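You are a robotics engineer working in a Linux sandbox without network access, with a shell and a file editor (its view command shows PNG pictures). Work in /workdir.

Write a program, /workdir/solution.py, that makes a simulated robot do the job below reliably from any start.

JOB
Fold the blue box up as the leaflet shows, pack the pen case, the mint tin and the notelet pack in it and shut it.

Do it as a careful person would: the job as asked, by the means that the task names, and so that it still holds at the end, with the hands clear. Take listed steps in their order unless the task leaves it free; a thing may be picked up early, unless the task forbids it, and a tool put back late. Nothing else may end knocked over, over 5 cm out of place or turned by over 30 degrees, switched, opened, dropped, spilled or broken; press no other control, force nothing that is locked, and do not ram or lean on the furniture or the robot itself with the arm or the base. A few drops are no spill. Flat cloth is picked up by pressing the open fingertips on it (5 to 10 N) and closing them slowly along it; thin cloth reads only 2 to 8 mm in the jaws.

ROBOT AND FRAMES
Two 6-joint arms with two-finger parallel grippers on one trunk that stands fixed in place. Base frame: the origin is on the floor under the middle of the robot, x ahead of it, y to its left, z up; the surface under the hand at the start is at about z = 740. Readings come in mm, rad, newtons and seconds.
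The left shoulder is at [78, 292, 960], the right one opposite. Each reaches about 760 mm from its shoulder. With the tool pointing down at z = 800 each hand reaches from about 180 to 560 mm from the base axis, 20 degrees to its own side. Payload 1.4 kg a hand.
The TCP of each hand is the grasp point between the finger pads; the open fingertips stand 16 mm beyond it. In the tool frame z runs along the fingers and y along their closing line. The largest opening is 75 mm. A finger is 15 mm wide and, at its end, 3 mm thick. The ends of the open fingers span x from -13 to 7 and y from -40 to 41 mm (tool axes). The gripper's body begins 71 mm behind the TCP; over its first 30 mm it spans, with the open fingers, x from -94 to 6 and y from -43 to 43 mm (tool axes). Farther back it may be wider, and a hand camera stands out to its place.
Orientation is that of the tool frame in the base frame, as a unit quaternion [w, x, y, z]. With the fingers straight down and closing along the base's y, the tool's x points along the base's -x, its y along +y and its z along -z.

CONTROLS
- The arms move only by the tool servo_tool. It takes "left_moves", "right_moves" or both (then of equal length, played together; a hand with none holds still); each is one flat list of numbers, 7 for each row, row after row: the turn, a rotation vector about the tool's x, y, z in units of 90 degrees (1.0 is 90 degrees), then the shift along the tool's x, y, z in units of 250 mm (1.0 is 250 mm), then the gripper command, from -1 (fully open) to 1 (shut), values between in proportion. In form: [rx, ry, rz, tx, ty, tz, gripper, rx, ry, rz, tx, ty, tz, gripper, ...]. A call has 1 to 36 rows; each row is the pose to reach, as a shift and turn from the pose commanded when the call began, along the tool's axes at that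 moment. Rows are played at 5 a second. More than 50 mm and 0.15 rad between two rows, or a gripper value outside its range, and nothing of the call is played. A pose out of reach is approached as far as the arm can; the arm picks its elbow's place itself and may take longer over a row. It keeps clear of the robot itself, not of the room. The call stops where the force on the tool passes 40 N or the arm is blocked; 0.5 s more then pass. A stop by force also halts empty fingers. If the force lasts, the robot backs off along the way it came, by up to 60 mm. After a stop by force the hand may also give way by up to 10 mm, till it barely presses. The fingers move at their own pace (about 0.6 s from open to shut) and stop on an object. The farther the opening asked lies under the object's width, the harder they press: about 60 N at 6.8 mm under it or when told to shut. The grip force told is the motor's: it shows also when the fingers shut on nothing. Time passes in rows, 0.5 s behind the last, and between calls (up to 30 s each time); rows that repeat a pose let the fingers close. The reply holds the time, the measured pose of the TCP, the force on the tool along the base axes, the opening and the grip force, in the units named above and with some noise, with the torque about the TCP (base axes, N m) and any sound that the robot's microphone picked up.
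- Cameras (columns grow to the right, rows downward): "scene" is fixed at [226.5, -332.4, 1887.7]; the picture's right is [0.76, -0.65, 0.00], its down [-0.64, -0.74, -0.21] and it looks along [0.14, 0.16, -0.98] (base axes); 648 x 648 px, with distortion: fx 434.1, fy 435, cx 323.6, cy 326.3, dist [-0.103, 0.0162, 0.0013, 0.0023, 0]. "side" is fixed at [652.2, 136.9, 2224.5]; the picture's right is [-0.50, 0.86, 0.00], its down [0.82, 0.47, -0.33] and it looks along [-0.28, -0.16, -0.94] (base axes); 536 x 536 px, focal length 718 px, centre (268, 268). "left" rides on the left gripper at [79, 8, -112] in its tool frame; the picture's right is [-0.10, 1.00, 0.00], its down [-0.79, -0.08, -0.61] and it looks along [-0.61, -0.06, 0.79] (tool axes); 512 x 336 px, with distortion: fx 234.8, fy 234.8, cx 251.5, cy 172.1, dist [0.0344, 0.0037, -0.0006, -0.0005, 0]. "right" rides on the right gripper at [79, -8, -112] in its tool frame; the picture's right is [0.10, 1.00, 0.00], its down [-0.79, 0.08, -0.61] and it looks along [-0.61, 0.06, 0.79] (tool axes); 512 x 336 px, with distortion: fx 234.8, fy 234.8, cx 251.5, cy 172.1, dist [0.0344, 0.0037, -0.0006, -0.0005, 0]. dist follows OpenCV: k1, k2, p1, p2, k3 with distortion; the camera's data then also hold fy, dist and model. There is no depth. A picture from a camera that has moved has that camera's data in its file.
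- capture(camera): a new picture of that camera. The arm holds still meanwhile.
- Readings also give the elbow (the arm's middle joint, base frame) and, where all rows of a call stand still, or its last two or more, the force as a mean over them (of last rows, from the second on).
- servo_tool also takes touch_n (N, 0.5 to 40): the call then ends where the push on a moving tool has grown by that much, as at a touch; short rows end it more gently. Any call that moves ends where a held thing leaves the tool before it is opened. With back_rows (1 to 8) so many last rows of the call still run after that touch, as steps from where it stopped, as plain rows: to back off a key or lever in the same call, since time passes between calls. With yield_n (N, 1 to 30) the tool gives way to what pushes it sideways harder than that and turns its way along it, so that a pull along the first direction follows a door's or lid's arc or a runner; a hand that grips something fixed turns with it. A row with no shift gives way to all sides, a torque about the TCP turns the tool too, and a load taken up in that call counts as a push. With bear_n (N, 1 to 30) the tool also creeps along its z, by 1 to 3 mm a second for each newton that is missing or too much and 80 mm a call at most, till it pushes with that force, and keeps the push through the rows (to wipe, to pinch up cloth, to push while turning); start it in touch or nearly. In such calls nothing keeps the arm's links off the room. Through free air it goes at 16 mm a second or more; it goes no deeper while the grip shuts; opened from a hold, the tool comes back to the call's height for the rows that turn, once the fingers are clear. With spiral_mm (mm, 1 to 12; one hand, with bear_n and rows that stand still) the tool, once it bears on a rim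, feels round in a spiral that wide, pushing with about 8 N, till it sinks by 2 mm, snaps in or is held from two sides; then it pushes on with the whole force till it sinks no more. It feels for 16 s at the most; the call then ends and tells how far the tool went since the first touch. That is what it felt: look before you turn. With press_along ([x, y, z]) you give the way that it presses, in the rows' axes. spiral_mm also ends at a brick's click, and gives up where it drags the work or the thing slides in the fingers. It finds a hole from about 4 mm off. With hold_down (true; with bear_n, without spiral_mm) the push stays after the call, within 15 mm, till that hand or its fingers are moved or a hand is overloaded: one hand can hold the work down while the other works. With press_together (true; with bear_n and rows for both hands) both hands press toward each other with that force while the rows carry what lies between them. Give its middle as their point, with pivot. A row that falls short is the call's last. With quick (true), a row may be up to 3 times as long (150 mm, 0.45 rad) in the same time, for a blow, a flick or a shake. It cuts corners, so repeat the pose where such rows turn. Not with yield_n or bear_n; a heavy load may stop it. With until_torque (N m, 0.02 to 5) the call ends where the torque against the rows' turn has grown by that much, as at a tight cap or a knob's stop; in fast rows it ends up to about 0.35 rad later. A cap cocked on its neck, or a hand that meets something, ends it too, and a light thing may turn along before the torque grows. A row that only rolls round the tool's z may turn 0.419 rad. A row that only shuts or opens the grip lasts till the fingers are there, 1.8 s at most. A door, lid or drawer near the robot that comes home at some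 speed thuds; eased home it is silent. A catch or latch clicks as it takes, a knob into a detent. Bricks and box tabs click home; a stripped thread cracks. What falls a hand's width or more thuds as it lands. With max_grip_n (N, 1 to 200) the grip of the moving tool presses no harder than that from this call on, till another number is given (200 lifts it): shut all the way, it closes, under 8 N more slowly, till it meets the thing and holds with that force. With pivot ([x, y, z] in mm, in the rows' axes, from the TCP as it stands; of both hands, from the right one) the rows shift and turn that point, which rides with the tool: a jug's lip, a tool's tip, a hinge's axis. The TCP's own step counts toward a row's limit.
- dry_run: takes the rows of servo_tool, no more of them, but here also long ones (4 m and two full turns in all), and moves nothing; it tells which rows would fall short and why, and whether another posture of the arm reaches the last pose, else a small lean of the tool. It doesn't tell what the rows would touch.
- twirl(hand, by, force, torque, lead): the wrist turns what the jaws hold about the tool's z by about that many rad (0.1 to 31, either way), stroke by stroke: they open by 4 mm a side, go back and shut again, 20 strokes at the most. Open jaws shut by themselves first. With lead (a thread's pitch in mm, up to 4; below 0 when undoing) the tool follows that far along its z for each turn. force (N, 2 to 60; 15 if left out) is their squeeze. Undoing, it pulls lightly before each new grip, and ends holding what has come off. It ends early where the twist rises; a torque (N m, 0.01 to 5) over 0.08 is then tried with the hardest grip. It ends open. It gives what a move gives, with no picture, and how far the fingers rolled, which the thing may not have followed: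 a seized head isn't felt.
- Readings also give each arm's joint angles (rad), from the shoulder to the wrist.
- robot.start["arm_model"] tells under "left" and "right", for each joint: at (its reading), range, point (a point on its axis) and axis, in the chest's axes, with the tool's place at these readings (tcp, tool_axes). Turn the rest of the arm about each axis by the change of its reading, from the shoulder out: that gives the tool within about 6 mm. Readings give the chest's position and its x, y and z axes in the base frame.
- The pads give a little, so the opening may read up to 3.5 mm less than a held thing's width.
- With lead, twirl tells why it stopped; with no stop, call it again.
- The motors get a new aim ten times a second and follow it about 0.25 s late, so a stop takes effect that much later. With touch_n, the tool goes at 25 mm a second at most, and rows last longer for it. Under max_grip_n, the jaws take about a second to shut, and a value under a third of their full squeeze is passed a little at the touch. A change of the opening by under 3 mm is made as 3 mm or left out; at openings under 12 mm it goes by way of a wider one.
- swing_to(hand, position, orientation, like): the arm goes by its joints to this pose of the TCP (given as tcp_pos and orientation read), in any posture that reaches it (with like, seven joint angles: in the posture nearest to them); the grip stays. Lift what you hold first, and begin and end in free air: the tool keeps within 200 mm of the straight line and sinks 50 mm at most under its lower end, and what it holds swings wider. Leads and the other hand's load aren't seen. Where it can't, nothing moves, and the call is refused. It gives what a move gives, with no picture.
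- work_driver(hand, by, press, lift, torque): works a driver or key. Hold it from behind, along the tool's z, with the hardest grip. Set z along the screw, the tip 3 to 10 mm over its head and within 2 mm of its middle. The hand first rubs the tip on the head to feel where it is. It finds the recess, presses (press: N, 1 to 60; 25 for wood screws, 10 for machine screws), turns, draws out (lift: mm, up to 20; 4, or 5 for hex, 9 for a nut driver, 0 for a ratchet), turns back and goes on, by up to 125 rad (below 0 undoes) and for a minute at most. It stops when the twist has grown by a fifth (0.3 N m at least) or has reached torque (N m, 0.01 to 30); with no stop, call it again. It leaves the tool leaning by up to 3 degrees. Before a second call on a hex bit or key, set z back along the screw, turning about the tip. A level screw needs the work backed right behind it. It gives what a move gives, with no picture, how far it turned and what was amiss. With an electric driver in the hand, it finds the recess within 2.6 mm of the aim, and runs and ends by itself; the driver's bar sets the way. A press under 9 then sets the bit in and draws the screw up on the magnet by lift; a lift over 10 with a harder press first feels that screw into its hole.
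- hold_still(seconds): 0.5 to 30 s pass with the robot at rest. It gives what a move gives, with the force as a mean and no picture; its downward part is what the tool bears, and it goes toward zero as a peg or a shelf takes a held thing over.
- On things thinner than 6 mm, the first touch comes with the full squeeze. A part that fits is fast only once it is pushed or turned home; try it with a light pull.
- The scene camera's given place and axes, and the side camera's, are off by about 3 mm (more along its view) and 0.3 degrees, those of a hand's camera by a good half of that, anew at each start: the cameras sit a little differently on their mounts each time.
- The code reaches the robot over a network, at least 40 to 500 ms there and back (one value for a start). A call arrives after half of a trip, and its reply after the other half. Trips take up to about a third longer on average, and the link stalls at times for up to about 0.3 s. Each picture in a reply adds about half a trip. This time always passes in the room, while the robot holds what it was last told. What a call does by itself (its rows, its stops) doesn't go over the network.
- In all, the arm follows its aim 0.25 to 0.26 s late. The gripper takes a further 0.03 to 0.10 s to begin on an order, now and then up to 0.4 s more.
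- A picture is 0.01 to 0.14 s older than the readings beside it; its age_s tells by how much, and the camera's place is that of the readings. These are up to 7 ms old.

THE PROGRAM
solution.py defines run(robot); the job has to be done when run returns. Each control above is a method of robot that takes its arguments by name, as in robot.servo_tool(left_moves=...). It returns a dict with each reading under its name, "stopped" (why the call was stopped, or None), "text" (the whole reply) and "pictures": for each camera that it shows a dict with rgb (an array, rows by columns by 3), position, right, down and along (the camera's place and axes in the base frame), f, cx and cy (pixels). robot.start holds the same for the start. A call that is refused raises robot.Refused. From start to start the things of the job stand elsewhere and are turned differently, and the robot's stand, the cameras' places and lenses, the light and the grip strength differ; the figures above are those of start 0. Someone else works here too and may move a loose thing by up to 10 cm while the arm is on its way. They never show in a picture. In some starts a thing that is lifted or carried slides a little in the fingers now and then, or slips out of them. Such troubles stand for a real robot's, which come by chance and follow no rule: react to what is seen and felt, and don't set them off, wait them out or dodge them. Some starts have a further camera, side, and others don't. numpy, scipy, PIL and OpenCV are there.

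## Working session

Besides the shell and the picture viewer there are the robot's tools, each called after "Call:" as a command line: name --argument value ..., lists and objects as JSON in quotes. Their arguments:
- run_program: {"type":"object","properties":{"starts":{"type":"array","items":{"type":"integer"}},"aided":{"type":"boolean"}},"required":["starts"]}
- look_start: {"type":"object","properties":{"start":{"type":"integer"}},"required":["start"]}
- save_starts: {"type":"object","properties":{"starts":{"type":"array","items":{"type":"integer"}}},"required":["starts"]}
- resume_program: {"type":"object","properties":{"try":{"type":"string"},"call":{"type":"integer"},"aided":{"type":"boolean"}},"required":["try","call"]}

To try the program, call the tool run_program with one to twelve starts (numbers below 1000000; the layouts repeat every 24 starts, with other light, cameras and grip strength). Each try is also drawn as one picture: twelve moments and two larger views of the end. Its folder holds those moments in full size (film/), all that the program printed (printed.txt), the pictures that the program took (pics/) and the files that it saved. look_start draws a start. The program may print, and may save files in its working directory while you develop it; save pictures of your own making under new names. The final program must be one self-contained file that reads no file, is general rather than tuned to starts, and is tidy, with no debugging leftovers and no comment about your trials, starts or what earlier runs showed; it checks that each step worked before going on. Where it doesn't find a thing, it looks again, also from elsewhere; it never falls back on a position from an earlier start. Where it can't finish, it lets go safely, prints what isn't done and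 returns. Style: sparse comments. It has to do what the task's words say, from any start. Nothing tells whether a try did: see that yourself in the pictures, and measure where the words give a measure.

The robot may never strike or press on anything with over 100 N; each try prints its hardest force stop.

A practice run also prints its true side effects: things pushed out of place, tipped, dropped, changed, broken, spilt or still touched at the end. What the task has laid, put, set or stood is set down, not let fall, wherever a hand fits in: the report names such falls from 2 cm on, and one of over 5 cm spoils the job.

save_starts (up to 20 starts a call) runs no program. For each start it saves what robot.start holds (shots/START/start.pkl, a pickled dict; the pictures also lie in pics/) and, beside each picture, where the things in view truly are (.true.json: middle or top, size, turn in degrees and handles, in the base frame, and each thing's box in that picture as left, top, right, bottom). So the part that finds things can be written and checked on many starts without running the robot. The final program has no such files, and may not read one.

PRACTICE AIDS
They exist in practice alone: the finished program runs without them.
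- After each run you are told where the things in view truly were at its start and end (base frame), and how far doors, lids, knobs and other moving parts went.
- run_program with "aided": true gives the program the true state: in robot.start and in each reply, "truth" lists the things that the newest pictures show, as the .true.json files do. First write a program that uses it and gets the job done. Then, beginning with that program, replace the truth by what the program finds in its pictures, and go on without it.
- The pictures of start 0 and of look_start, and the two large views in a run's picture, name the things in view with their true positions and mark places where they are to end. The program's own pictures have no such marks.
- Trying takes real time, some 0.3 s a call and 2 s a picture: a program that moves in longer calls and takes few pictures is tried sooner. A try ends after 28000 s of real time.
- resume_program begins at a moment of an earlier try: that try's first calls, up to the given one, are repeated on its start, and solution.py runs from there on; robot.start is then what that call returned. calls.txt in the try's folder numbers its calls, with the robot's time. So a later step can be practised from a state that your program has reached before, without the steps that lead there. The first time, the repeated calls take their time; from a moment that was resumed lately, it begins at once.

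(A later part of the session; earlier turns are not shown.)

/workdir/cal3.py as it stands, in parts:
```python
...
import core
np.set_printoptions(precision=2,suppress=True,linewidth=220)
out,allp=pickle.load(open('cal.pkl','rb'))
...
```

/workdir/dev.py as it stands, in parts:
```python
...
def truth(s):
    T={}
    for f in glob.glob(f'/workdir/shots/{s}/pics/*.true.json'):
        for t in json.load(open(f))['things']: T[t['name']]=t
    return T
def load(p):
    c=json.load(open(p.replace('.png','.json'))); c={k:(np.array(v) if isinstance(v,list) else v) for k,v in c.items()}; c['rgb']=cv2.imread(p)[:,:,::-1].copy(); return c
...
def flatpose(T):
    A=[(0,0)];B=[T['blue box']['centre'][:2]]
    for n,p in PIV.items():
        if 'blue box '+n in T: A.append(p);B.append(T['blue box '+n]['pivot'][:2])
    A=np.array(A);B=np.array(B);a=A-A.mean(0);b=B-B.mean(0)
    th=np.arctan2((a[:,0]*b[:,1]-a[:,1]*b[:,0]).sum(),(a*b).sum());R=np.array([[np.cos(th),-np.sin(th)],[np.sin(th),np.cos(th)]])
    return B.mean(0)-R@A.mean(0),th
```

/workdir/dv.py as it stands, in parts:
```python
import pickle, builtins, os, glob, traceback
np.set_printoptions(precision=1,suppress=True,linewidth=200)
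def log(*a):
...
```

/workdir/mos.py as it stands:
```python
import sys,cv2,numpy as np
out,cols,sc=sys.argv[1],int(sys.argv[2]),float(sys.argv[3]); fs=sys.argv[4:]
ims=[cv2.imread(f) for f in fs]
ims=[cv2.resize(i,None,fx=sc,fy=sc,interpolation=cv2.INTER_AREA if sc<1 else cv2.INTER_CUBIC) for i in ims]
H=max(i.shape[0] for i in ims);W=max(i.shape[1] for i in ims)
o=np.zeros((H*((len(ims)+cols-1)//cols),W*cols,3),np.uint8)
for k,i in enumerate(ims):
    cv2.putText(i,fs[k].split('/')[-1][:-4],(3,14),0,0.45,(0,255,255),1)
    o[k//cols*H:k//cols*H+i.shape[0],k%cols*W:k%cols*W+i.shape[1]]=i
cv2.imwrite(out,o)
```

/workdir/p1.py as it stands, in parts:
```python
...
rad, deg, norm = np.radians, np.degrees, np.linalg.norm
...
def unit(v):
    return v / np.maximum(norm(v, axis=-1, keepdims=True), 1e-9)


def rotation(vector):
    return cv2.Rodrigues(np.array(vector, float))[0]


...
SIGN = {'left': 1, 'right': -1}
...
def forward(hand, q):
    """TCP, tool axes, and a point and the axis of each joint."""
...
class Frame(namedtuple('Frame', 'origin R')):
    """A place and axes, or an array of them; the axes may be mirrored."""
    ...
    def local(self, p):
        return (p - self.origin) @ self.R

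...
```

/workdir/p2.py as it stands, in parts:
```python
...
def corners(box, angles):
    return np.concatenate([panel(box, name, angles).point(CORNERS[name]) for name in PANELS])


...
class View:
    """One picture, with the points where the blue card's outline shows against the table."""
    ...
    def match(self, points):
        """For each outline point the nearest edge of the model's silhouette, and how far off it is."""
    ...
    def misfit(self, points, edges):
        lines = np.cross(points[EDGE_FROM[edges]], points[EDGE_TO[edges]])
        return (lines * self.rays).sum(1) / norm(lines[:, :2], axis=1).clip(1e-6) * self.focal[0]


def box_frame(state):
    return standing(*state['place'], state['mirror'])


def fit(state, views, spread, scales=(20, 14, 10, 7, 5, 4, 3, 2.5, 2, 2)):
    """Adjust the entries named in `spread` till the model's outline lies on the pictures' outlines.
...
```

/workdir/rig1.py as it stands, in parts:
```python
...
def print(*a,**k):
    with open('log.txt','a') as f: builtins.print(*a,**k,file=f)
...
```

```bash
cd /workdir; for d in $(ls -d runs/* | tail -4); do echo $d; cat $d/log.txt; stat -c '%y' $d/solution.py $d/data.pkl; done
```

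```text
runs/042_start17
time: 27.7
left_tcp_pos: [201.8, 243.3, 902.4]
left_orientation: [0.153, -0.526, 0.828, -0.122]
left_force: [0.5, 0.7, 1.1]
left_torque: [-0.01, 0.03, -0.05]
left_gripper_width: 75.1
left_gripper_force: 0.1
left_joint angles: [0.105, -0.887, 0.0, 2.686, 0.946, 1.571, 1.236]
left_elbow: [-122.9, 319.
{('arm', 'left'): array([-0.5,  0.9, -1.1,  1.4,  0.1,  0.5]), ('arm', 'right'): array([ 0.4, -0.7,  0.8, -0.6,  0.2, -4.9]), 'mirror': 1, 'place': array([427.6, 209.5, 198.7]), ('mount', 'scene'): array([ 1.1,  0.9, -1.6, -0.2,  0.1, -0.3]), ('mount', 'left'): array([ 0.3, -0.7, -6. ,  0. , -0.2, -0.2]), ('mount', 'right'): array([-1.2, -0.1, -3.5, -0.1, -0.1, -0. ])}
[(258, 260), (87, 89), (177, 183), (139, 147), (83, 86), (120, 123), (139, 146), (104, 127), (182, 183), (137, 158), (135, 138), (163, 166), (158, 197), (162, 184), (158, 161)]
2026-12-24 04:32:25.791376586 +0000
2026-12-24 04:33:49.825053074 +0000
runs/042_start20
time: 8.3
left_tcp_pos: [183.1, 192.0, 935.1]
left_orientation: [0.15, 0.918, 0.296, 0.218]
left_force: [-2.2, -0.3, -3.2]
left_torque: [-0.04, -0.05, 0.04]
left_gripper_width: 74.9
left_gripper_force: 0.0
left_joint angles: [1.485, -0.731, 0.0, 2.621, 1.037, 2.066, -1.087]
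left_elbow: [46.9, 456.1,
time: 27.7
left_tcp_pos: [205.2, 209.1, 935.5]
left_orientation: [0.032, -0.652, 0.711, -0.263]
left_force: [1.3, -0.2, 0.4]
left_torque: [0.02, -0.04, -0.03]
left_gripper_width: 74.9
left_gripper_force: 0.1
left_joint angles: [-0.066, -0.939, 0.0, 2.681, 1.0, 1.206, 1.492]
left_elbow: [-133.0, 287.
time: 42.0
left_tcp_pos: [248.0, 329.5, 963.7]
left_orientation: [0.001, -0.005, 1.0, -0.005]
left_force: [-0.8, 0.0, -0.7]
left_torque: [-0.01, -0.02, 0.0]
left_gripper_width: 74.9
left_gripper_force: 0.1
left_joint angles: [-0.136, -0.143, 0.0, 2.021, 1.262, 1.56, -0.126]
left_elbow: [41.9, 298.0,
{('arm', 'left'): array([-2.6, -3.5,  1.8, -0.1, -0.6,  0.7]), ('arm', 'right'): array([-0. , -1.3,  0.7, -3.6, -1.5, -1.6]), 'mirror': 1, 'place': array([272.9,  75.2, 188.6]), ('mount', 'scene'): array([ 2.3, -0.8, -0.9,  0.2,  0.6,  0. ]), ('mount', 'left'): array([-0.3, -0.5, -0.9,  0.2, -0.1, -0.1]), ('mount', 'right'): array([-1.4, -0.4, -0.4,  0.1, -0.3, -0.1])}
[(34, 101), (20, 111), (23, 71), (28, 68), (27, 85), (21, 71), (51, 117), (28, 62), (13, 102), (24, 61), (30, 137), (11, 58), (24, 103), (18, 134), (12, 51)]
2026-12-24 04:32:26.755666371 +0000
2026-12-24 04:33:43.937053339 +0000
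runs/042_start23
{('arm', 'left'): array([ 1.7,  0.3, -0.3, -1.1, -1. , -1.6]), ('arm', 'right'): array([-1.1,  0. ,  1.3,  1.8,  2.7,  0.2]), 'mirror': 1, 'place': array([433. , -66.3, 166.3]), ('mount', 'scene'): array([ 4. ,  0.3,  1.3, -0. ,  0.6,  0.8]), ('mount', 'left'): array([-0.2,  0.9, -1.6, -0.1, -0.1, -0. ]), ('mount', 'right'): array([ 2.8,  3.2, -2.5, -0.3,  0.3,  0.1])}
[(183, 193), (147, 151), (141, 149), (171, 190), (178, 198), (113, 120), (147, 174), (156, 167), (150, 170), (133, 138), (177, 178), (140, 150), (156, 162), (163, 165), (96, 145)]
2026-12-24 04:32:29.390774970 +0000
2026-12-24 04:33:47.125053196 +0000
runs/042_start9
{('arm', 'left'): array([ 1.1, -0.1,  0. ,  0.7,  0.7,  2. ]), ('arm', 'right'): array([-0.6,  0.1,  0.4,  1.9,  0.5, -2.7]), 'mirror': -1, 'place': array([479.7, 149.8, 188.5]), ('mount', 'scene'): array([-3.4, -1. ,  2.9,  0.1, -0.6,  0.5]), ('mount', 'left'): array([-0.3, -0.9, -2.5, -0.2,  0.1,  0.1]), ('mount', 'right'): array([ 0.9,  0.5, -1.5, -0.3,  0.2,  0. ])}
[(264, 265), (130, 137), (175, 175), (215, 234), (164, 175), (144, 174), (156, 156), (158, 186), (138, 151), (147, 150), (184, 186), (166, 167), (148, 150), (154, 159), (167, 190)]
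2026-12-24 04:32:29.112972893 +0000
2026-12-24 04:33:42.821053389 +0000
```

```bash
cd /workdir && python3 mos.py v/a.png 4 0.5 runs/042_start{9,17,20,23}/pics/002_scene.png && python3 mos.py v/b.png 5 0.5 runs/042_start23/pics/0{04,06,08,10,12,14,16}_left.png runs/042_start23/pics/0{19,21,31}_right.png && python3 -c "
import cv2,numpy as np
a=cv2.imread('v/a.png');b=cv2.imread('v/b.png');cv2.imwrite('v/a.png',np.vstack([a[:,:1280],b]))"
```

```text
[ WARN:0@0.011] global loadsave.cpp:275 findDecoder imread_('runs/042_start23/pics/006_left.png'): can't open/read file: check file path/integrity
[ WARN:0@0.011] global loadsave.cpp:275 findDecoder imread_('runs/042_start23/pics/008_left.png'): can't open/read file: check file path/integrity
[ WARN:0@0.011] global loadsave.cpp:275 findDecoder imread_('runs/042_start23/pics/010_left.png'): can't open/read file: check file path/integrity
[ WARN:0@0.020] global loadsave.cpp:275 findDecoder imread_('runs/042_start23/pics/016_left.png'): can't open/read file: check file path/integrity
[ WARN:0@0.020] global loadsave.cpp:275 findDecoder imread_('runs/042_start23/pics/019_right.png'): can't open/read file: check file path/integrity
[ WARN:0@0.020] global loadsave.cpp:275 findDecoder imread_('runs/042_start23/pics/021_right.png'): can't open/read file: check file path/integrity
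Traceback (most recent call last):
  File "/workdir/mos.py", line 4, in <module>
    ims=[cv2.resize(i,None,fx=sc,fy=sc,interpolation=cv2.INTER_AREA if sc<1 else cv2.INTER_CUBIC) for i in ims]
         ~~~~~~~~~~^^^^^^^^^^^^^^^^^^^^^^^^^^^^^^^^^^^^^^^^^^^^^^^^^^^^^^^^^^^^^^^^^^^^^^^^^^^^^^
cv2.error: OpenCV(4.12.0) /io/opencv/modules/imgproc/src/resize.cpp:4208: error: (-215:Assertion failed) !ssize.empty() in function 'resize'
```

View /workdir/v/a.png

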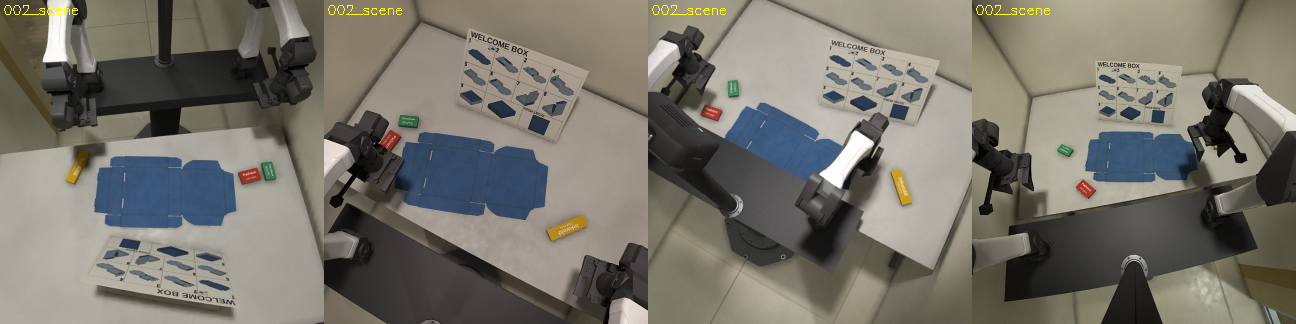

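```bash
cd /workdir && cat > t2.py <<'E'
exec(open('p1.py').read()+open('p2.py').read())
import dev,pickle,sys
np.set_printoptions(precision=1,suppress=True,linewidth=200)
def grav(h,q):
    p,R,P,A=forward(h,q)
    ms=[(1.2,(P[1]+P[2])/2,1),(0.9,(P[2]+P[3])/2,2),(0.45,(P[3]+P[4])/2,3),(0.4,P[4]+R[:,2]*10,4),(0.7,P[4]+R[:,2]*75,5)]
    return np.array([sum(np.cross(c-P[j],[0,0,-9.81*m])@A[j] for m,c,k in ms if k>=j)/1000 for j in range(6)])
old=View.frame
def frame(self,state):
    if ('sag',self.camera) in state:
        if not hasattr(self,'g'): self.g=grav(self.camera,self.joints)
        state={**state,('arm',self.camera):state['arm',self.camera]+state['sag',self.camera]*self.g+state.get(('dir',self.camera),0)*self.dir}
    f=old(self,state)
    if ('stand',self.camera) in state:
        e=state['stand',self.camera]; R=rotation(rad(e[3:])); c=np.array([350,150*SIGN[self.camera],800]); f=Frame(c+R@(f.origin-c)+e[:3],R@f.R)
    return f
View.frame=frame
for s in(9,17,23):
    D=pickle.load(open(f'runs/042_start{s}/data.pkl','rb')); V=[View(*p) for p in D['pics']]; c,th=dev.flatpose(dev.truth(s))
    for v in V[1:]:
        m=min([m for m in D['moves'] if m[0]==v.camera],key=lambda m:abs(m[2]-v.joints).max()); z=m[1][0].copy()
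        for q in m[1]: z=np.clip(z,q-.01,q+.01)
        v.dir=(m[1][-1]-z)/.01
    st={'mirror':1,'place':np.array([*c,deg(th)])}
    for name,ex in dict(base={},stand={'stand':[3,3,3,.6,.6,.01]},sag={'sag':[0,.2,.3,1,1,0]},all={'stand':[3,3,3,.6,.6,.01],'sag':[0,.2,.3,1,1,0],'dir':[.15]*6}).items():
        sp={'place':np.array([20,20,5]),('mount','scene'):np.array([3,3,6,.3,.3,.3])}
        for h in SIGN:
            for k,v in {'arm':[1,1.5,2,2.5,2.5,3],'mount':[1.5,1.5,2,.2,.2,.2],**ex}.items(): sp[k,h]=np.array(v)
        r,off=fit(st,V,sp); P=corners(box_frame(r),r); res=[]
        for v,o in zip(V,off): p=v.frame(r).local(P); res+=list(v.misfit(p,v.match(p)[0])[o<5])
        print(s,name,'place',r['place']-st['place'],'rms %.2f'%np.std(res),*[(r['mount',h][:3]) for h in SIGN],*[r[k,h]*(10 if k!='stand' else 1) for h in SIGN for k in ex])
E
time python3 t2.py
python3 - <<'E'
import pickle,numpy as np
np.set_printoptions(precision=2,suppress=True,linewidth=200)
exec(open('/workdir/t2.py').read().split('old=View')[0].replace('precision=1','precision=2'))
for s in(9,17,20,23):
  D=pickle.load(open(f'/workdir/runs/042_start{s}/data.pkl','rb'))
  for h in SIGN:
    A=[];B=[];G=[]
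    for hh,Q,q in D['moves']:
        if hh!=h: continue
        z=Q[0].copy()
        for x in Q: z=np.clip(z,x-.01,x+.01)
        A.append((Q[-1]-z)/.01);B.append(np.degrees(q-Q[-1]));G.append(grav(h,q))
    A=np.array(A);B=np.array(B);r=[np.linalg.lstsq(np.c_[A[:,j],np.ones(len(A))],B[:,j])[:2] for j in range(6)]
    print(s,h,'fric',np.array([x[0][0] for x in r]),'bias',np.array([x[0][1] for x in r]),'res',np.sqrt(np.array([x[1][0] for x in r])/len(A)))
E
```

```text
9 base place [-11.3  -8.9  -0.7] rms 0.81 [-0.4 -0.7 -4.3] [ 1.   0.7 -2. ]
9 stand place [-8.6 -4.  -0.2] rms 0.49 [-0.2 -0.6 -3.4] [ 1.3  1.4 -2. ] [-2.3  0.1  4.6  0.2 -1.2 -0. ] [ 3.7  1.9  2.6  0.1 -0.6 -0. ]
9 sag place [-9.6 -6.6 -0.4] rms 0.59 [ 0.6 -0.6 -3. ] [ 0.8 -0.2  0.5] [ 0.   1.1  2.5  7.2 -5.9  0. ] [ 0.   0.5  1.   7.6 -3.9  0. ]
9 all place [-7.6 -4.4 -0.2] rms 0.40 [ 0.2 -1.  -2.3] [0.8 0.2 0.5] [-2.2  0.7  1.1  0.4 -0.9 -0. ] [ 0.   0.6 -1.   6.2 -2.7  0. ] [-0.6  0.3 -0.1 -0.3  0.2 -1. ] [ 3.3  1.4 -0.   0.1 -0.6  0. ] [ 0.   0.5 -0.   6.4  2.5  0. ] [-0.4 -0.2 -0.   0.   0.2  0.1]
17 base place [-4.6  1.   0.4] rms 0.85 [ 0.3 -0.5 -8.3] [-1.   0.2 -4.8]
17 stand place [-3.6  0.7  0.3] rms 0.52 [ 0.2  0.1 -6.8] [-1.   0.2 -4.5] [ 2.   0.6  2.3 -0.  -1.2 -0. ] [-1.5  0.8  5.1 -0.1 -0.9 -0. ]
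17 sag place [-4.6  4.9  0.6] rms 0.62 [ 0.4 -0.6 -3.3] [-0.8  0.2 -3.8] [ 0.   1.  -0.4  8.7 -1.9  0. ] [  0.    0.4  -0.4   4.8 -17.4   0. ]
17 all place [-3.2  2.2  0.3] rms 0.42 [ 0.1 -0.7 -2.8] [-0.3 -0.7 -2.8] [ 2.3  0.3  1.6 -0.  -0.6 -0. ] [0.  1.  0.3 6.5 3.8 0. ] [-0.3 -0.4  1.   0.   0.9 -0.6] [-1.9  0.7  1.4 -0.2 -0.7 -0. ] [ 0.   1.   0.4  6.7 -1.   0. ] [-0.4 -0.1  0.5 -0.3 -0.1 -0. ]
23 base place [ -8.6 -15.   -1.9] rms 0.68 [-0.2  1.3 -2.4] [ 3.   3.7 -3.5]
23 stand place [-7.1 -7.5 -0.9] rms 0.50 [-0.2  1.  -1.7] [ 3.1  3.8 -3.6] [-5.   1.5  2.5  0.3 -0.5 -0. ] [ 5.5  0.7 -1.1  0.2 -0.2  0. ]
23 sag place [ -9.6 -13.   -1.6] rms 0.62 [-0.5  1.9 -2.7] [ 3.4  2.5 -1.3] [ 0.   0.3  0.4 -2.6  1.6  0. ] [ 0.   0.1 -0.   4.7  8.1  0. ]
23 all place [-6.7 -6.8 -0.9] rms 0.44 [-0.1  1.1 -1.5] [ 3.2  2.1 -0.1] [-4.6  0.8  1.2  0.2 -0.5  0. ] [ 0.   0.2 -0.8 -0.3  3.9  0. ] [-0.4  0.5  0.6 -0.4 -0.2 -0.5] [ 4.9  1.2  0.9  0.2 -0.3  0. ] [ 0.  -0.1  0.1  6.7  9.6  0. ] [-1.2  0.8 -0.3 -0.  -0.2 -0.2]
9 left fric [-0.15 -0.22 -0.32 -0.39 -0.28 -0.07] bias [ 0.04 -0.11  0.03 -0.13  0.13  0.02] res [0.33 0.33 0.31 0.19 0.24 0.27]
9 right fric [-0.21 -0.35 -0.27 -0.2  -0.33 -0.3 ] bias [ 0.02 -0.13  0.11  0.02  0.04  0.07] res [0.19 0.23 0.32 0.31 0.18 0.28]
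17 left fric [-0.64 -0.25 -0.06 -0.07 -0.42 -0.6 ] bias [ 0.39  0.19 -0.2  -0.03 -0.09  0.39] res [0.15 0.31 0.56 0.41 0.19 0.19]
17 right fric [-0.11 -0.5  -0.42 -0.54 -0.17 -0.31] bias [-0.02 -0.21  0.06  0.2  -0.01  0.02] res [0.11 0.21 0.56 0.35 0.24 0.28]
20 left fric [-0.09 -0.47 -0.4  -0.26 -0.24 -0.17] bias [-0.12 -0.07  0.04 -0.07 -0.06 -0.11] res [0.29 0.25 0.33 0.16 0.3  0.15]
20 right fric [ 0.07 -0.34 -0.46 -0.38 -0.22 -0.27] bias [-0.2  -0.31  0.13 -0.07 -0.08 -0.17] res [0.26 0.36 0.25 0.15 0.24 0.44]
23 left fric [-0.19 -0.53 -0.56 -0.24 -0.37 -0.31] bias [ 0.07 -0.06  0.2  -0.01  0.07  0.06] res [0.16 0.19 0.27 0.27 0.19 0.18]
23 right fric [-0.15 -0.42 -0.36 -0.42 -0.23 -0.07] bias [ 0.02  0.03  0.04 -0.06 -0.01 -0.04] res [0.16 0.15 0.34 0.36 0.08 0.23]
real	0m41.172s
user	0m50.800s
sys	0m0.188s
```

```bash
cd /workdir && cat > t3.py <<'E'
exec(open('t2.py').read().split('for s in(9,17,23)')[0])
f1=View.frame
def frame(self,state):
    h=self.camera; f=f1(self,state)
    if ('len',h) in state:
        if not hasattr(self,'P'): _,_,self.P,self.A=forward(h,self.joints)
        f=Frame(f.origin+state['len',h]@np.r_[unit(np.diff(self.P[:5],axis=0)),[self.A[1],Z]],f.R)
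    if ('foc',h) in state: f=Frame(f.origin,f.R*[1,1,1+state['foc',h][0]/100])
    return f
View.frame=frame
for s in(9,17,23):
    D=pickle.load(open(f'runs/042_start{s}/data.pkl','rb')); V=[View(*p) for p in D['pics']]; c,th=dev.flatpose(dev.truth(s))
    for v in V: v.dir=0
    st={'mirror':1,'place':np.array([*c,deg(th)])}
    for name,ex in dict(foc={'foc':[1]},focsag={'foc':[1],'sag':[0,.2,.3,1,1,0]},len={'len':[2,2,2,2,2,3],'sag':[0,.2,.3,1,1,0]},all={'foc':[1],'stand':[3,3,3,.6,.6,.01],'sag':[0,.2,.3,1,1,0],'len':[2,2,2,2,2,0]}).items():
        sp={'place':np.array([20,20,5]),('mount','scene'):np.array([3,3,6,.3,.3,.3])}
        for h in SIGN:
            for k,v in {'arm':[1,1.5,2,2.5,2.5,3],'mount':[1.5,1.5,2,.2,.2,.2],**ex}.items(): sp[k,h]=np.array(v)
        r,off=fit(st,V,sp); P=corners(box_frame(r),r); res=[]
        for v,o in zip(V,off): p=v.frame(r).local(P); res+=list(v.misfit(p,v.match(p)[0])[o<5])
        print(s,name,'place',r['place']-st['place'],'rms %.2f'%np.std(res),*[(r['mount',h][2:3]) for h in SIGN],*[r[k,h]*(10 if k=='sag' else 1) for k in ex for h in SIGN])
E
time python3 t3.py
```

```text
9 foc place [-11.6  -9.1  -0.7] rms 0.82 [-3.8] [-0.7] [0.3] [0.7]
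9 focsag place [-9.6 -6.3 -0.4] rms 0.59 [-2.6] [0.5] [0.3] [-0.1] [ 0.   1.1  2.5  7.4 -5.4  0. ] [ 0.   0.5  1.   7.7 -4.2  0. ]
9 len place [-9.5 -6.4 -0.5] rms 0.54 [-2.8] [0.7] [ 0.3 -1.3  0.6 -0.3 -3.2  2.3] [-1.2  0.2  0.2 -0.4 -0.  -0.1] [ 0.   0.8  1.8  4.9 -4.1  0. ] [ 0.   0.4  0.7  7.2 -4.4  0. ]
9 all place [-8.2 -3.7 -0.2] rms 0.40 [-1.5] [0.4] [0.6] [-0.1] [-1.7  0.4  1.3  0.4 -0.8 -0. ] [ 3.   1.5 -0.2  0.1 -0.6  0. ] [ 0.   0.6 -1.1  5.4 -2.3  0. ] [0.  0.5 0.1 7.3 2.3 0. ] [-0.2 -0.6 -0.1 -0.5 -0.8  0. ] [-0.7  0.2  0.2 -0.3 -0.6  0. ]
17 foc place [-5.9  1.5  0.5] rms 0.83 [-4.2] [-3.4] [2.] [0.8]
17 focsag place [-5.1  4.9  0.6] rms 0.60 [-1.8] [-2.] [1.] [1.] [ 0.   0.8 -0.7  8.1 -1.3  0. ] [  0.    0.3  -0.7   4.9 -18.8   0. ]
17 len place [-4.4  6.2  0.7] rms 0.52 [-2.7] [-2.4] [-0.9  0.7 -0.4 -0.7  1.7  0. ] [-0.1  2.2 -0.4 -0.   3.  -0.5] [ 0.   0.9 -0.9 10.2  1.2  0. ] [  0.    0.4   0.7   6.6 -14.4   0. ]
17 all place [-3.5  2.7  0.2] rms 0.40 [-2.] [-1.4] [0.6] [0.7] [ 2.1 -0.3  0.6  0.  -0.5 -0. ] [-1.6  1.2  0.5 -0.2 -0.8 -0. ] [ 0.   0.8 -1.   9.   3.6  0. ] [ 0.   0.4  0.3  5.7 -2.1  0. ] [-0.4  0.3 -0.  -0.9  1.6  0. ] [-0.3  1.6 -0.9 -0.4  0.   0. ]
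23 foc place [ -8.7 -14.8  -1.9] rms 0.68 [-1.6] [-3.] [0.5] [0.2]
23 focsag place [ -9.8 -12.8  -1.6] rms 0.63 [-2.3] [-0.5] [0.3] [0.4] [ 0.   0.3  0.3 -2.7  1.8  0. ] [ 0.   0.  -0.1  4.6  8.3  0. ]
23 len place [ -9.2 -13.6  -1.8] rms 0.58 [-2.3] [-0.7] [-0.3  1.2 -0.4 -1.3 -1.6  0.4] [-1.2  0.  -1.2 -0.   0.5 -0.4] [ 0.   0.2 -0.2 -1.9  4.1  0. ] [ 0.  -0.1 -0.6  4.3 10.3  0. ]
23 all place [-7.3 -7.  -0.9] rms 0.45 [-0.8] [-0.5] [0.5] [0.1] [-4.7  0.8  0.4  0.3 -0.4 -0. ] [ 5.2  1.3  0.3  0.3 -0.3  0. ] [ 0.   0.1 -1.2 -1.6  4.4  0. ] [ 0.   0.1 -0.4  5.7 13.1  0. ] [-0.1  1.1 -0.1 -0.8  0.5  0. ] [-0.4  0.2 -0.3 -0.2  0.6  0. ]
real	0m38.987s
user	0m50.645s
sys	0m0.164s
```

```bash
cd /workdir && cat runs/0[23]*/log.txt runs/040*/log.txt | grep '!!' | sed 's/^ *!! [0-9]* //' | sed 's/[0-9.]\+/N/g' | sort | uniq -c | sort -rn | cut -c1-420 | head -20; grep -h -A12 'SEE 15[0-9]' runs/021_start0/log.txt | cut -c1-150 | head -30
```

```text
      3 ['right hand out of reach, approached as far as the arm can: row N (row N: the arm would meet the other arm; short by N mm and N rad)']
      2 ['the right forearm leant on something, up to N N']
      2 ['stopped in row N (right hand): the arm was blocked (hand on something outside); the commanded pose is now the measured one']
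      2 ['stopped in row N (left hand): the held thing left the tool; the commanded pose is now the measured one']
      2 ["right hand out of reach, approached as far as the arm can: row N (row N: the arm would meet the robot's body; short by N mm and N rad)"]
      1 ['stopped in row N (right hand): the force on the tool passed its limit at N N (the readings are from after the stop); the commanded pose is now the me']
      1 ['heard: click, click']
   SEE 155  [402.   -4.2] 160.8 tilt 0 LS=20
   SEE 157  [401.   3.] 161.3 tilt 0 LS=18
160 shut r at [-70.4  40.   -5.1] lag [ 7.1 10.  -8.1] rot [ 2.4 -0.6  0.8] F [-1.  -1.6 28.1] M [ -93 -411   30] w 64.0 7.3
  !! 161 ['stopped in row 17 (right hand): the arm was blocked (hand on something outside); the commanded pose is now the measured one']
161 tilted r at [-103.7   27.8   17.3] lag [0. 0. 0.] rot [0. 0. 0.] F [-0.6 -1.3  6.9] M [   4 -294   20] w 40.3 13.4
   SEE 162  [391.6   7. ] 161.9 tilt 0 LS=54
   SEE 164  [392.8   8. ] 161.9 tilt 0 LS=27
167 shut r at [-85.5  38.7  -2.5] lag [ 5.   8.7 -5.5] rot [ 2.  -1.   0.6] F [ 0.3  2.3 24.5] M [ -60 -525  -70] w 48.3 12.9
168 tilted r at [-85.9  36.9  -0.7] lag [ 4.6  6.9 -3.7] rot [ 0.8 -1.3 -0.8] F [ 1.3  2.7 18.4] M [-233 -350   30] w 31.0 21.1
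   SEE 169  [391.2   8. ] 161.9 tilt 0 LS=71
   SEE 171  [385.    9.6] 162.2 tilt 0 LS=38 RS=86
174 shut r at [-82.4  38.3  -2.7] lag [ 8.1  8.3 -5.7] rot [ 1.9 -0.9  0.7] F [-2.2 -1.9 19.9] M [ -58 -376   50] w 48.6 5.6
175 tilted r at [-71.9  39.3 -11.4] lag [ 18.6   9.3 -14.4] rot [ 1.5 -4.2  0.5] F [ 2.9  2.6 16. ] M [-380  -27  -20] w 2.6 26.0
   SEE 176  [385.  10.] 162.3 tilt 0 LS=119
```

```bash
cd /workdir && cat p1.py
```

```text
from collections import namedtuple
from itertools import product

import cv2
import numpy as np
from scipy.ndimage import map_coordinates
from scipy.spatial import cKDTree

rad, deg, norm = np.radians, np.degrees, np.linalg.norm
X, Y, Z = np.eye(3)
ZERO = np.zeros(3)
TABLE = 740.0


class Failed(Exception):
    pass


def unit(v):
    return v / np.maximum(norm(v, axis=-1, keepdims=True), 1e-9)


def rotation(vector):
    return cv2.Rodrigues(np.array(vector, float))[0]


def turn(axis, degrees):
    return rotation(axis * rad(degrees))


def rotvec(R):
    v = np.array([R[2, 1] - R[1, 2], R[0, 2] - R[2, 0], R[1, 0] - R[0, 1]]) / 2
    if np.trace(R) < -0.9:
        return cv2.Rodrigues(np.ascontiguousarray(R))[0].ravel()
    return unit(v) * np.arctan2(norm(v), (np.trace(R) - 1) / 2)


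# ---------------------------------------------------------------- arms

SIGN = {'left': 1, 'right': -1}
OTHER = {'left': 'right', 'right': 'left'}
LOW = np.array([-2.583, -1.536, 0.49, -1.536, 0.035, -2.059])
HIGH = np.array([3.019, 2.059, 3.054, 1.536, 3.107, 2.059])
UPPER, FORE, BEND, WRIST = 264.0, 252.24, 0.24017, 74.0
TOOL = np.array([44.0, 0, 166.3])
TIP, PAD = np.array([0, 0, 16.0]), np.array([6, 0, 16.0])
STIFFNESS = np.array([80, 80, 80, 12, 10, 10]) * 1000.0
# Balls (x, y, z, radius in the tool frame) that enclose camera, wrist and gripper.
BULK = np.array([(79, 0, -112, 32), (-44, 0, -166, 48), (-44, 0, -120, 46), (-60, 0, -36, 25), (0, 0, 0, 20)]
                + [(x, y, -85, 22) for x in (-90, 0) for y in (-43, 43)])


def forward(hand, q):
    """TCP, tool axes, and a point and the axis of each joint."""
    s = SIGN[hand]
    heading = rotation(-s * q[0] * Z)
    across = heading[:, 1]
    base = np.array([60, 300.0 * s, 960])
    shoulder = base + 20 * heading[:, 0]
    elbow = shoulder + UPPER * heading @ rotation(q[1] * Y) @ Z
    wrist = elbow + FORE * heading @ rotation((q[1] + q[2] - BEND) * Y) @ Z
    link = heading @ rotation((q[1] + q[2] + q[3]) * Y)
    centre = wrist + WRIST * link[:, 2]
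    R = link @ rotation(-s * (q[4] - np.pi / 2) * X) @ rotation(-s * q[5] * Z)
    points = np.array([base, shoulder, elbow, wrist, centre, centre])
    axes = np.array([-s * Z, across, across, across, -s * link[:, 0], -s * R[:, 2]])
    return centre + R @ TOOL, R, points, axes


def inverse(hand, p, R):
    """Joint angles for one pose of the TCP, or for an array of poses."""
    s = SIGN[hand]
    x, y, z = (p - R @ TOOL - [60, 300.0 * s, 960]).T
    heading = np.arctan2(y, x)
    ahead = np.cos(heading) * R.T[:, 0] + np.sin(heading) * R.T[:, 1]
    aside = np.cos(heading) * R.T[2, 1] - np.sin(heading) * R.T[2, 0]
    pitch = np.arctan2(ahead[2], R.T[2, 2]) % (2 * np.pi)
    front = np.cos(pitch) * ahead - np.sin(pitch) * R.T[:, 2]
    r, z = np.hypot(x, y) - 20 - WRIST * np.sin(pitch), z - WRIST * np.cos(pitch)
    elbow = np.arccos(np.clip((r * r + z * z - UPPER ** 2 - FORE ** 2) / (2 * UPPER * FORE), -1, 1))
    lift = np.arctan2(r, z) - np.arctan2(FORE * np.sin(elbow), UPPER + FORE * np.cos(elbow))
    return np.array([-s * heading, lift, elbow + BEND, pitch - lift - elbow - BEND,
                     np.pi / 2 + s * np.arcsin(np.clip(aside, -1, 1)), s * np.arctan2(front[1], front[0])]).T


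def margin(q):
    return deg(np.minimum(q - LOW, HIGH - q).min(-1))


def shelf_gap(centres):
    d = np.stack([centres[..., 0] - 160, abs(centres[..., 1]) - 435, abs(centres[..., 2] - 841) - 21], -1)
    return (norm(np.maximum(d, 0), axis=-1) - BULK[:, 3]).min(-1)


def tool(camera_side, lean=0):
    """Fingers down, the camera toward `camera_side`, the wrist leaning to that side."""
    x = unit(camera_side)
    return np.array([x, np.cross(-Z, x), -Z]).T @ turn(Y, -lean)


class Aim(namedtuple('Aim', 'point R width at force', defaults=(TIP, ZERO))):
    """The tool's point `at` is to lie at `point` and push there with `force`."""

    def joints(self, hand):
        return inverse(hand, self.point - self.R @ self.at, self.R)

    def bulk(self):
        return self.point[..., None, :] + (BULK[:, :3] - self.at) @ self.R.swapaxes(-1, -2)

    def ease(self, hand):
        """Room to spare, in degrees at the joints' stops and half millimetres at the robot's shelf."""
        return np.minimum(margin(self.joints(hand)), shelf_gap(self.bulk()) / 2)

    def toward(self, other, t):
        mixed = [a + (b - a) * t for a, b in zip(self, other)]
        return Aim(*mixed)._replace(R=self.R @ rotation(rotvec(self.R.T @ other.R) * t))

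    def but(self, shift=0, **changes):
        return self._replace(**{'point': self.point + shift, **changes})


class Frame(namedtuple('Frame', 'origin R')):
    """A place and axes, or an array of them; the axes may be mirrored."""

    def point(self, p):
        return self.origin + np.asarray(p, float) @ self.R.swapaxes(-1, -2)

    def local(self, p):
        return (p - self.origin) @ self.R

    def aim(self, p, R, width, at=PAD, force=ZERO):
        mirror = np.array([1, np.linalg.det(self.R.reshape(-1, 3, 3)[0]).round(), 1])
        return Aim(self.point(p), self.R @ R * mirror, width, at * mirror, self.R @ force)

    def hinged(self, pivot, axis, degrees):
        T = turn(axis, degrees)
        return Frame(self.point(pivot - T @ pivot), self.R @ T)


HOME = Frame(ZERO, np.eye(3))
```

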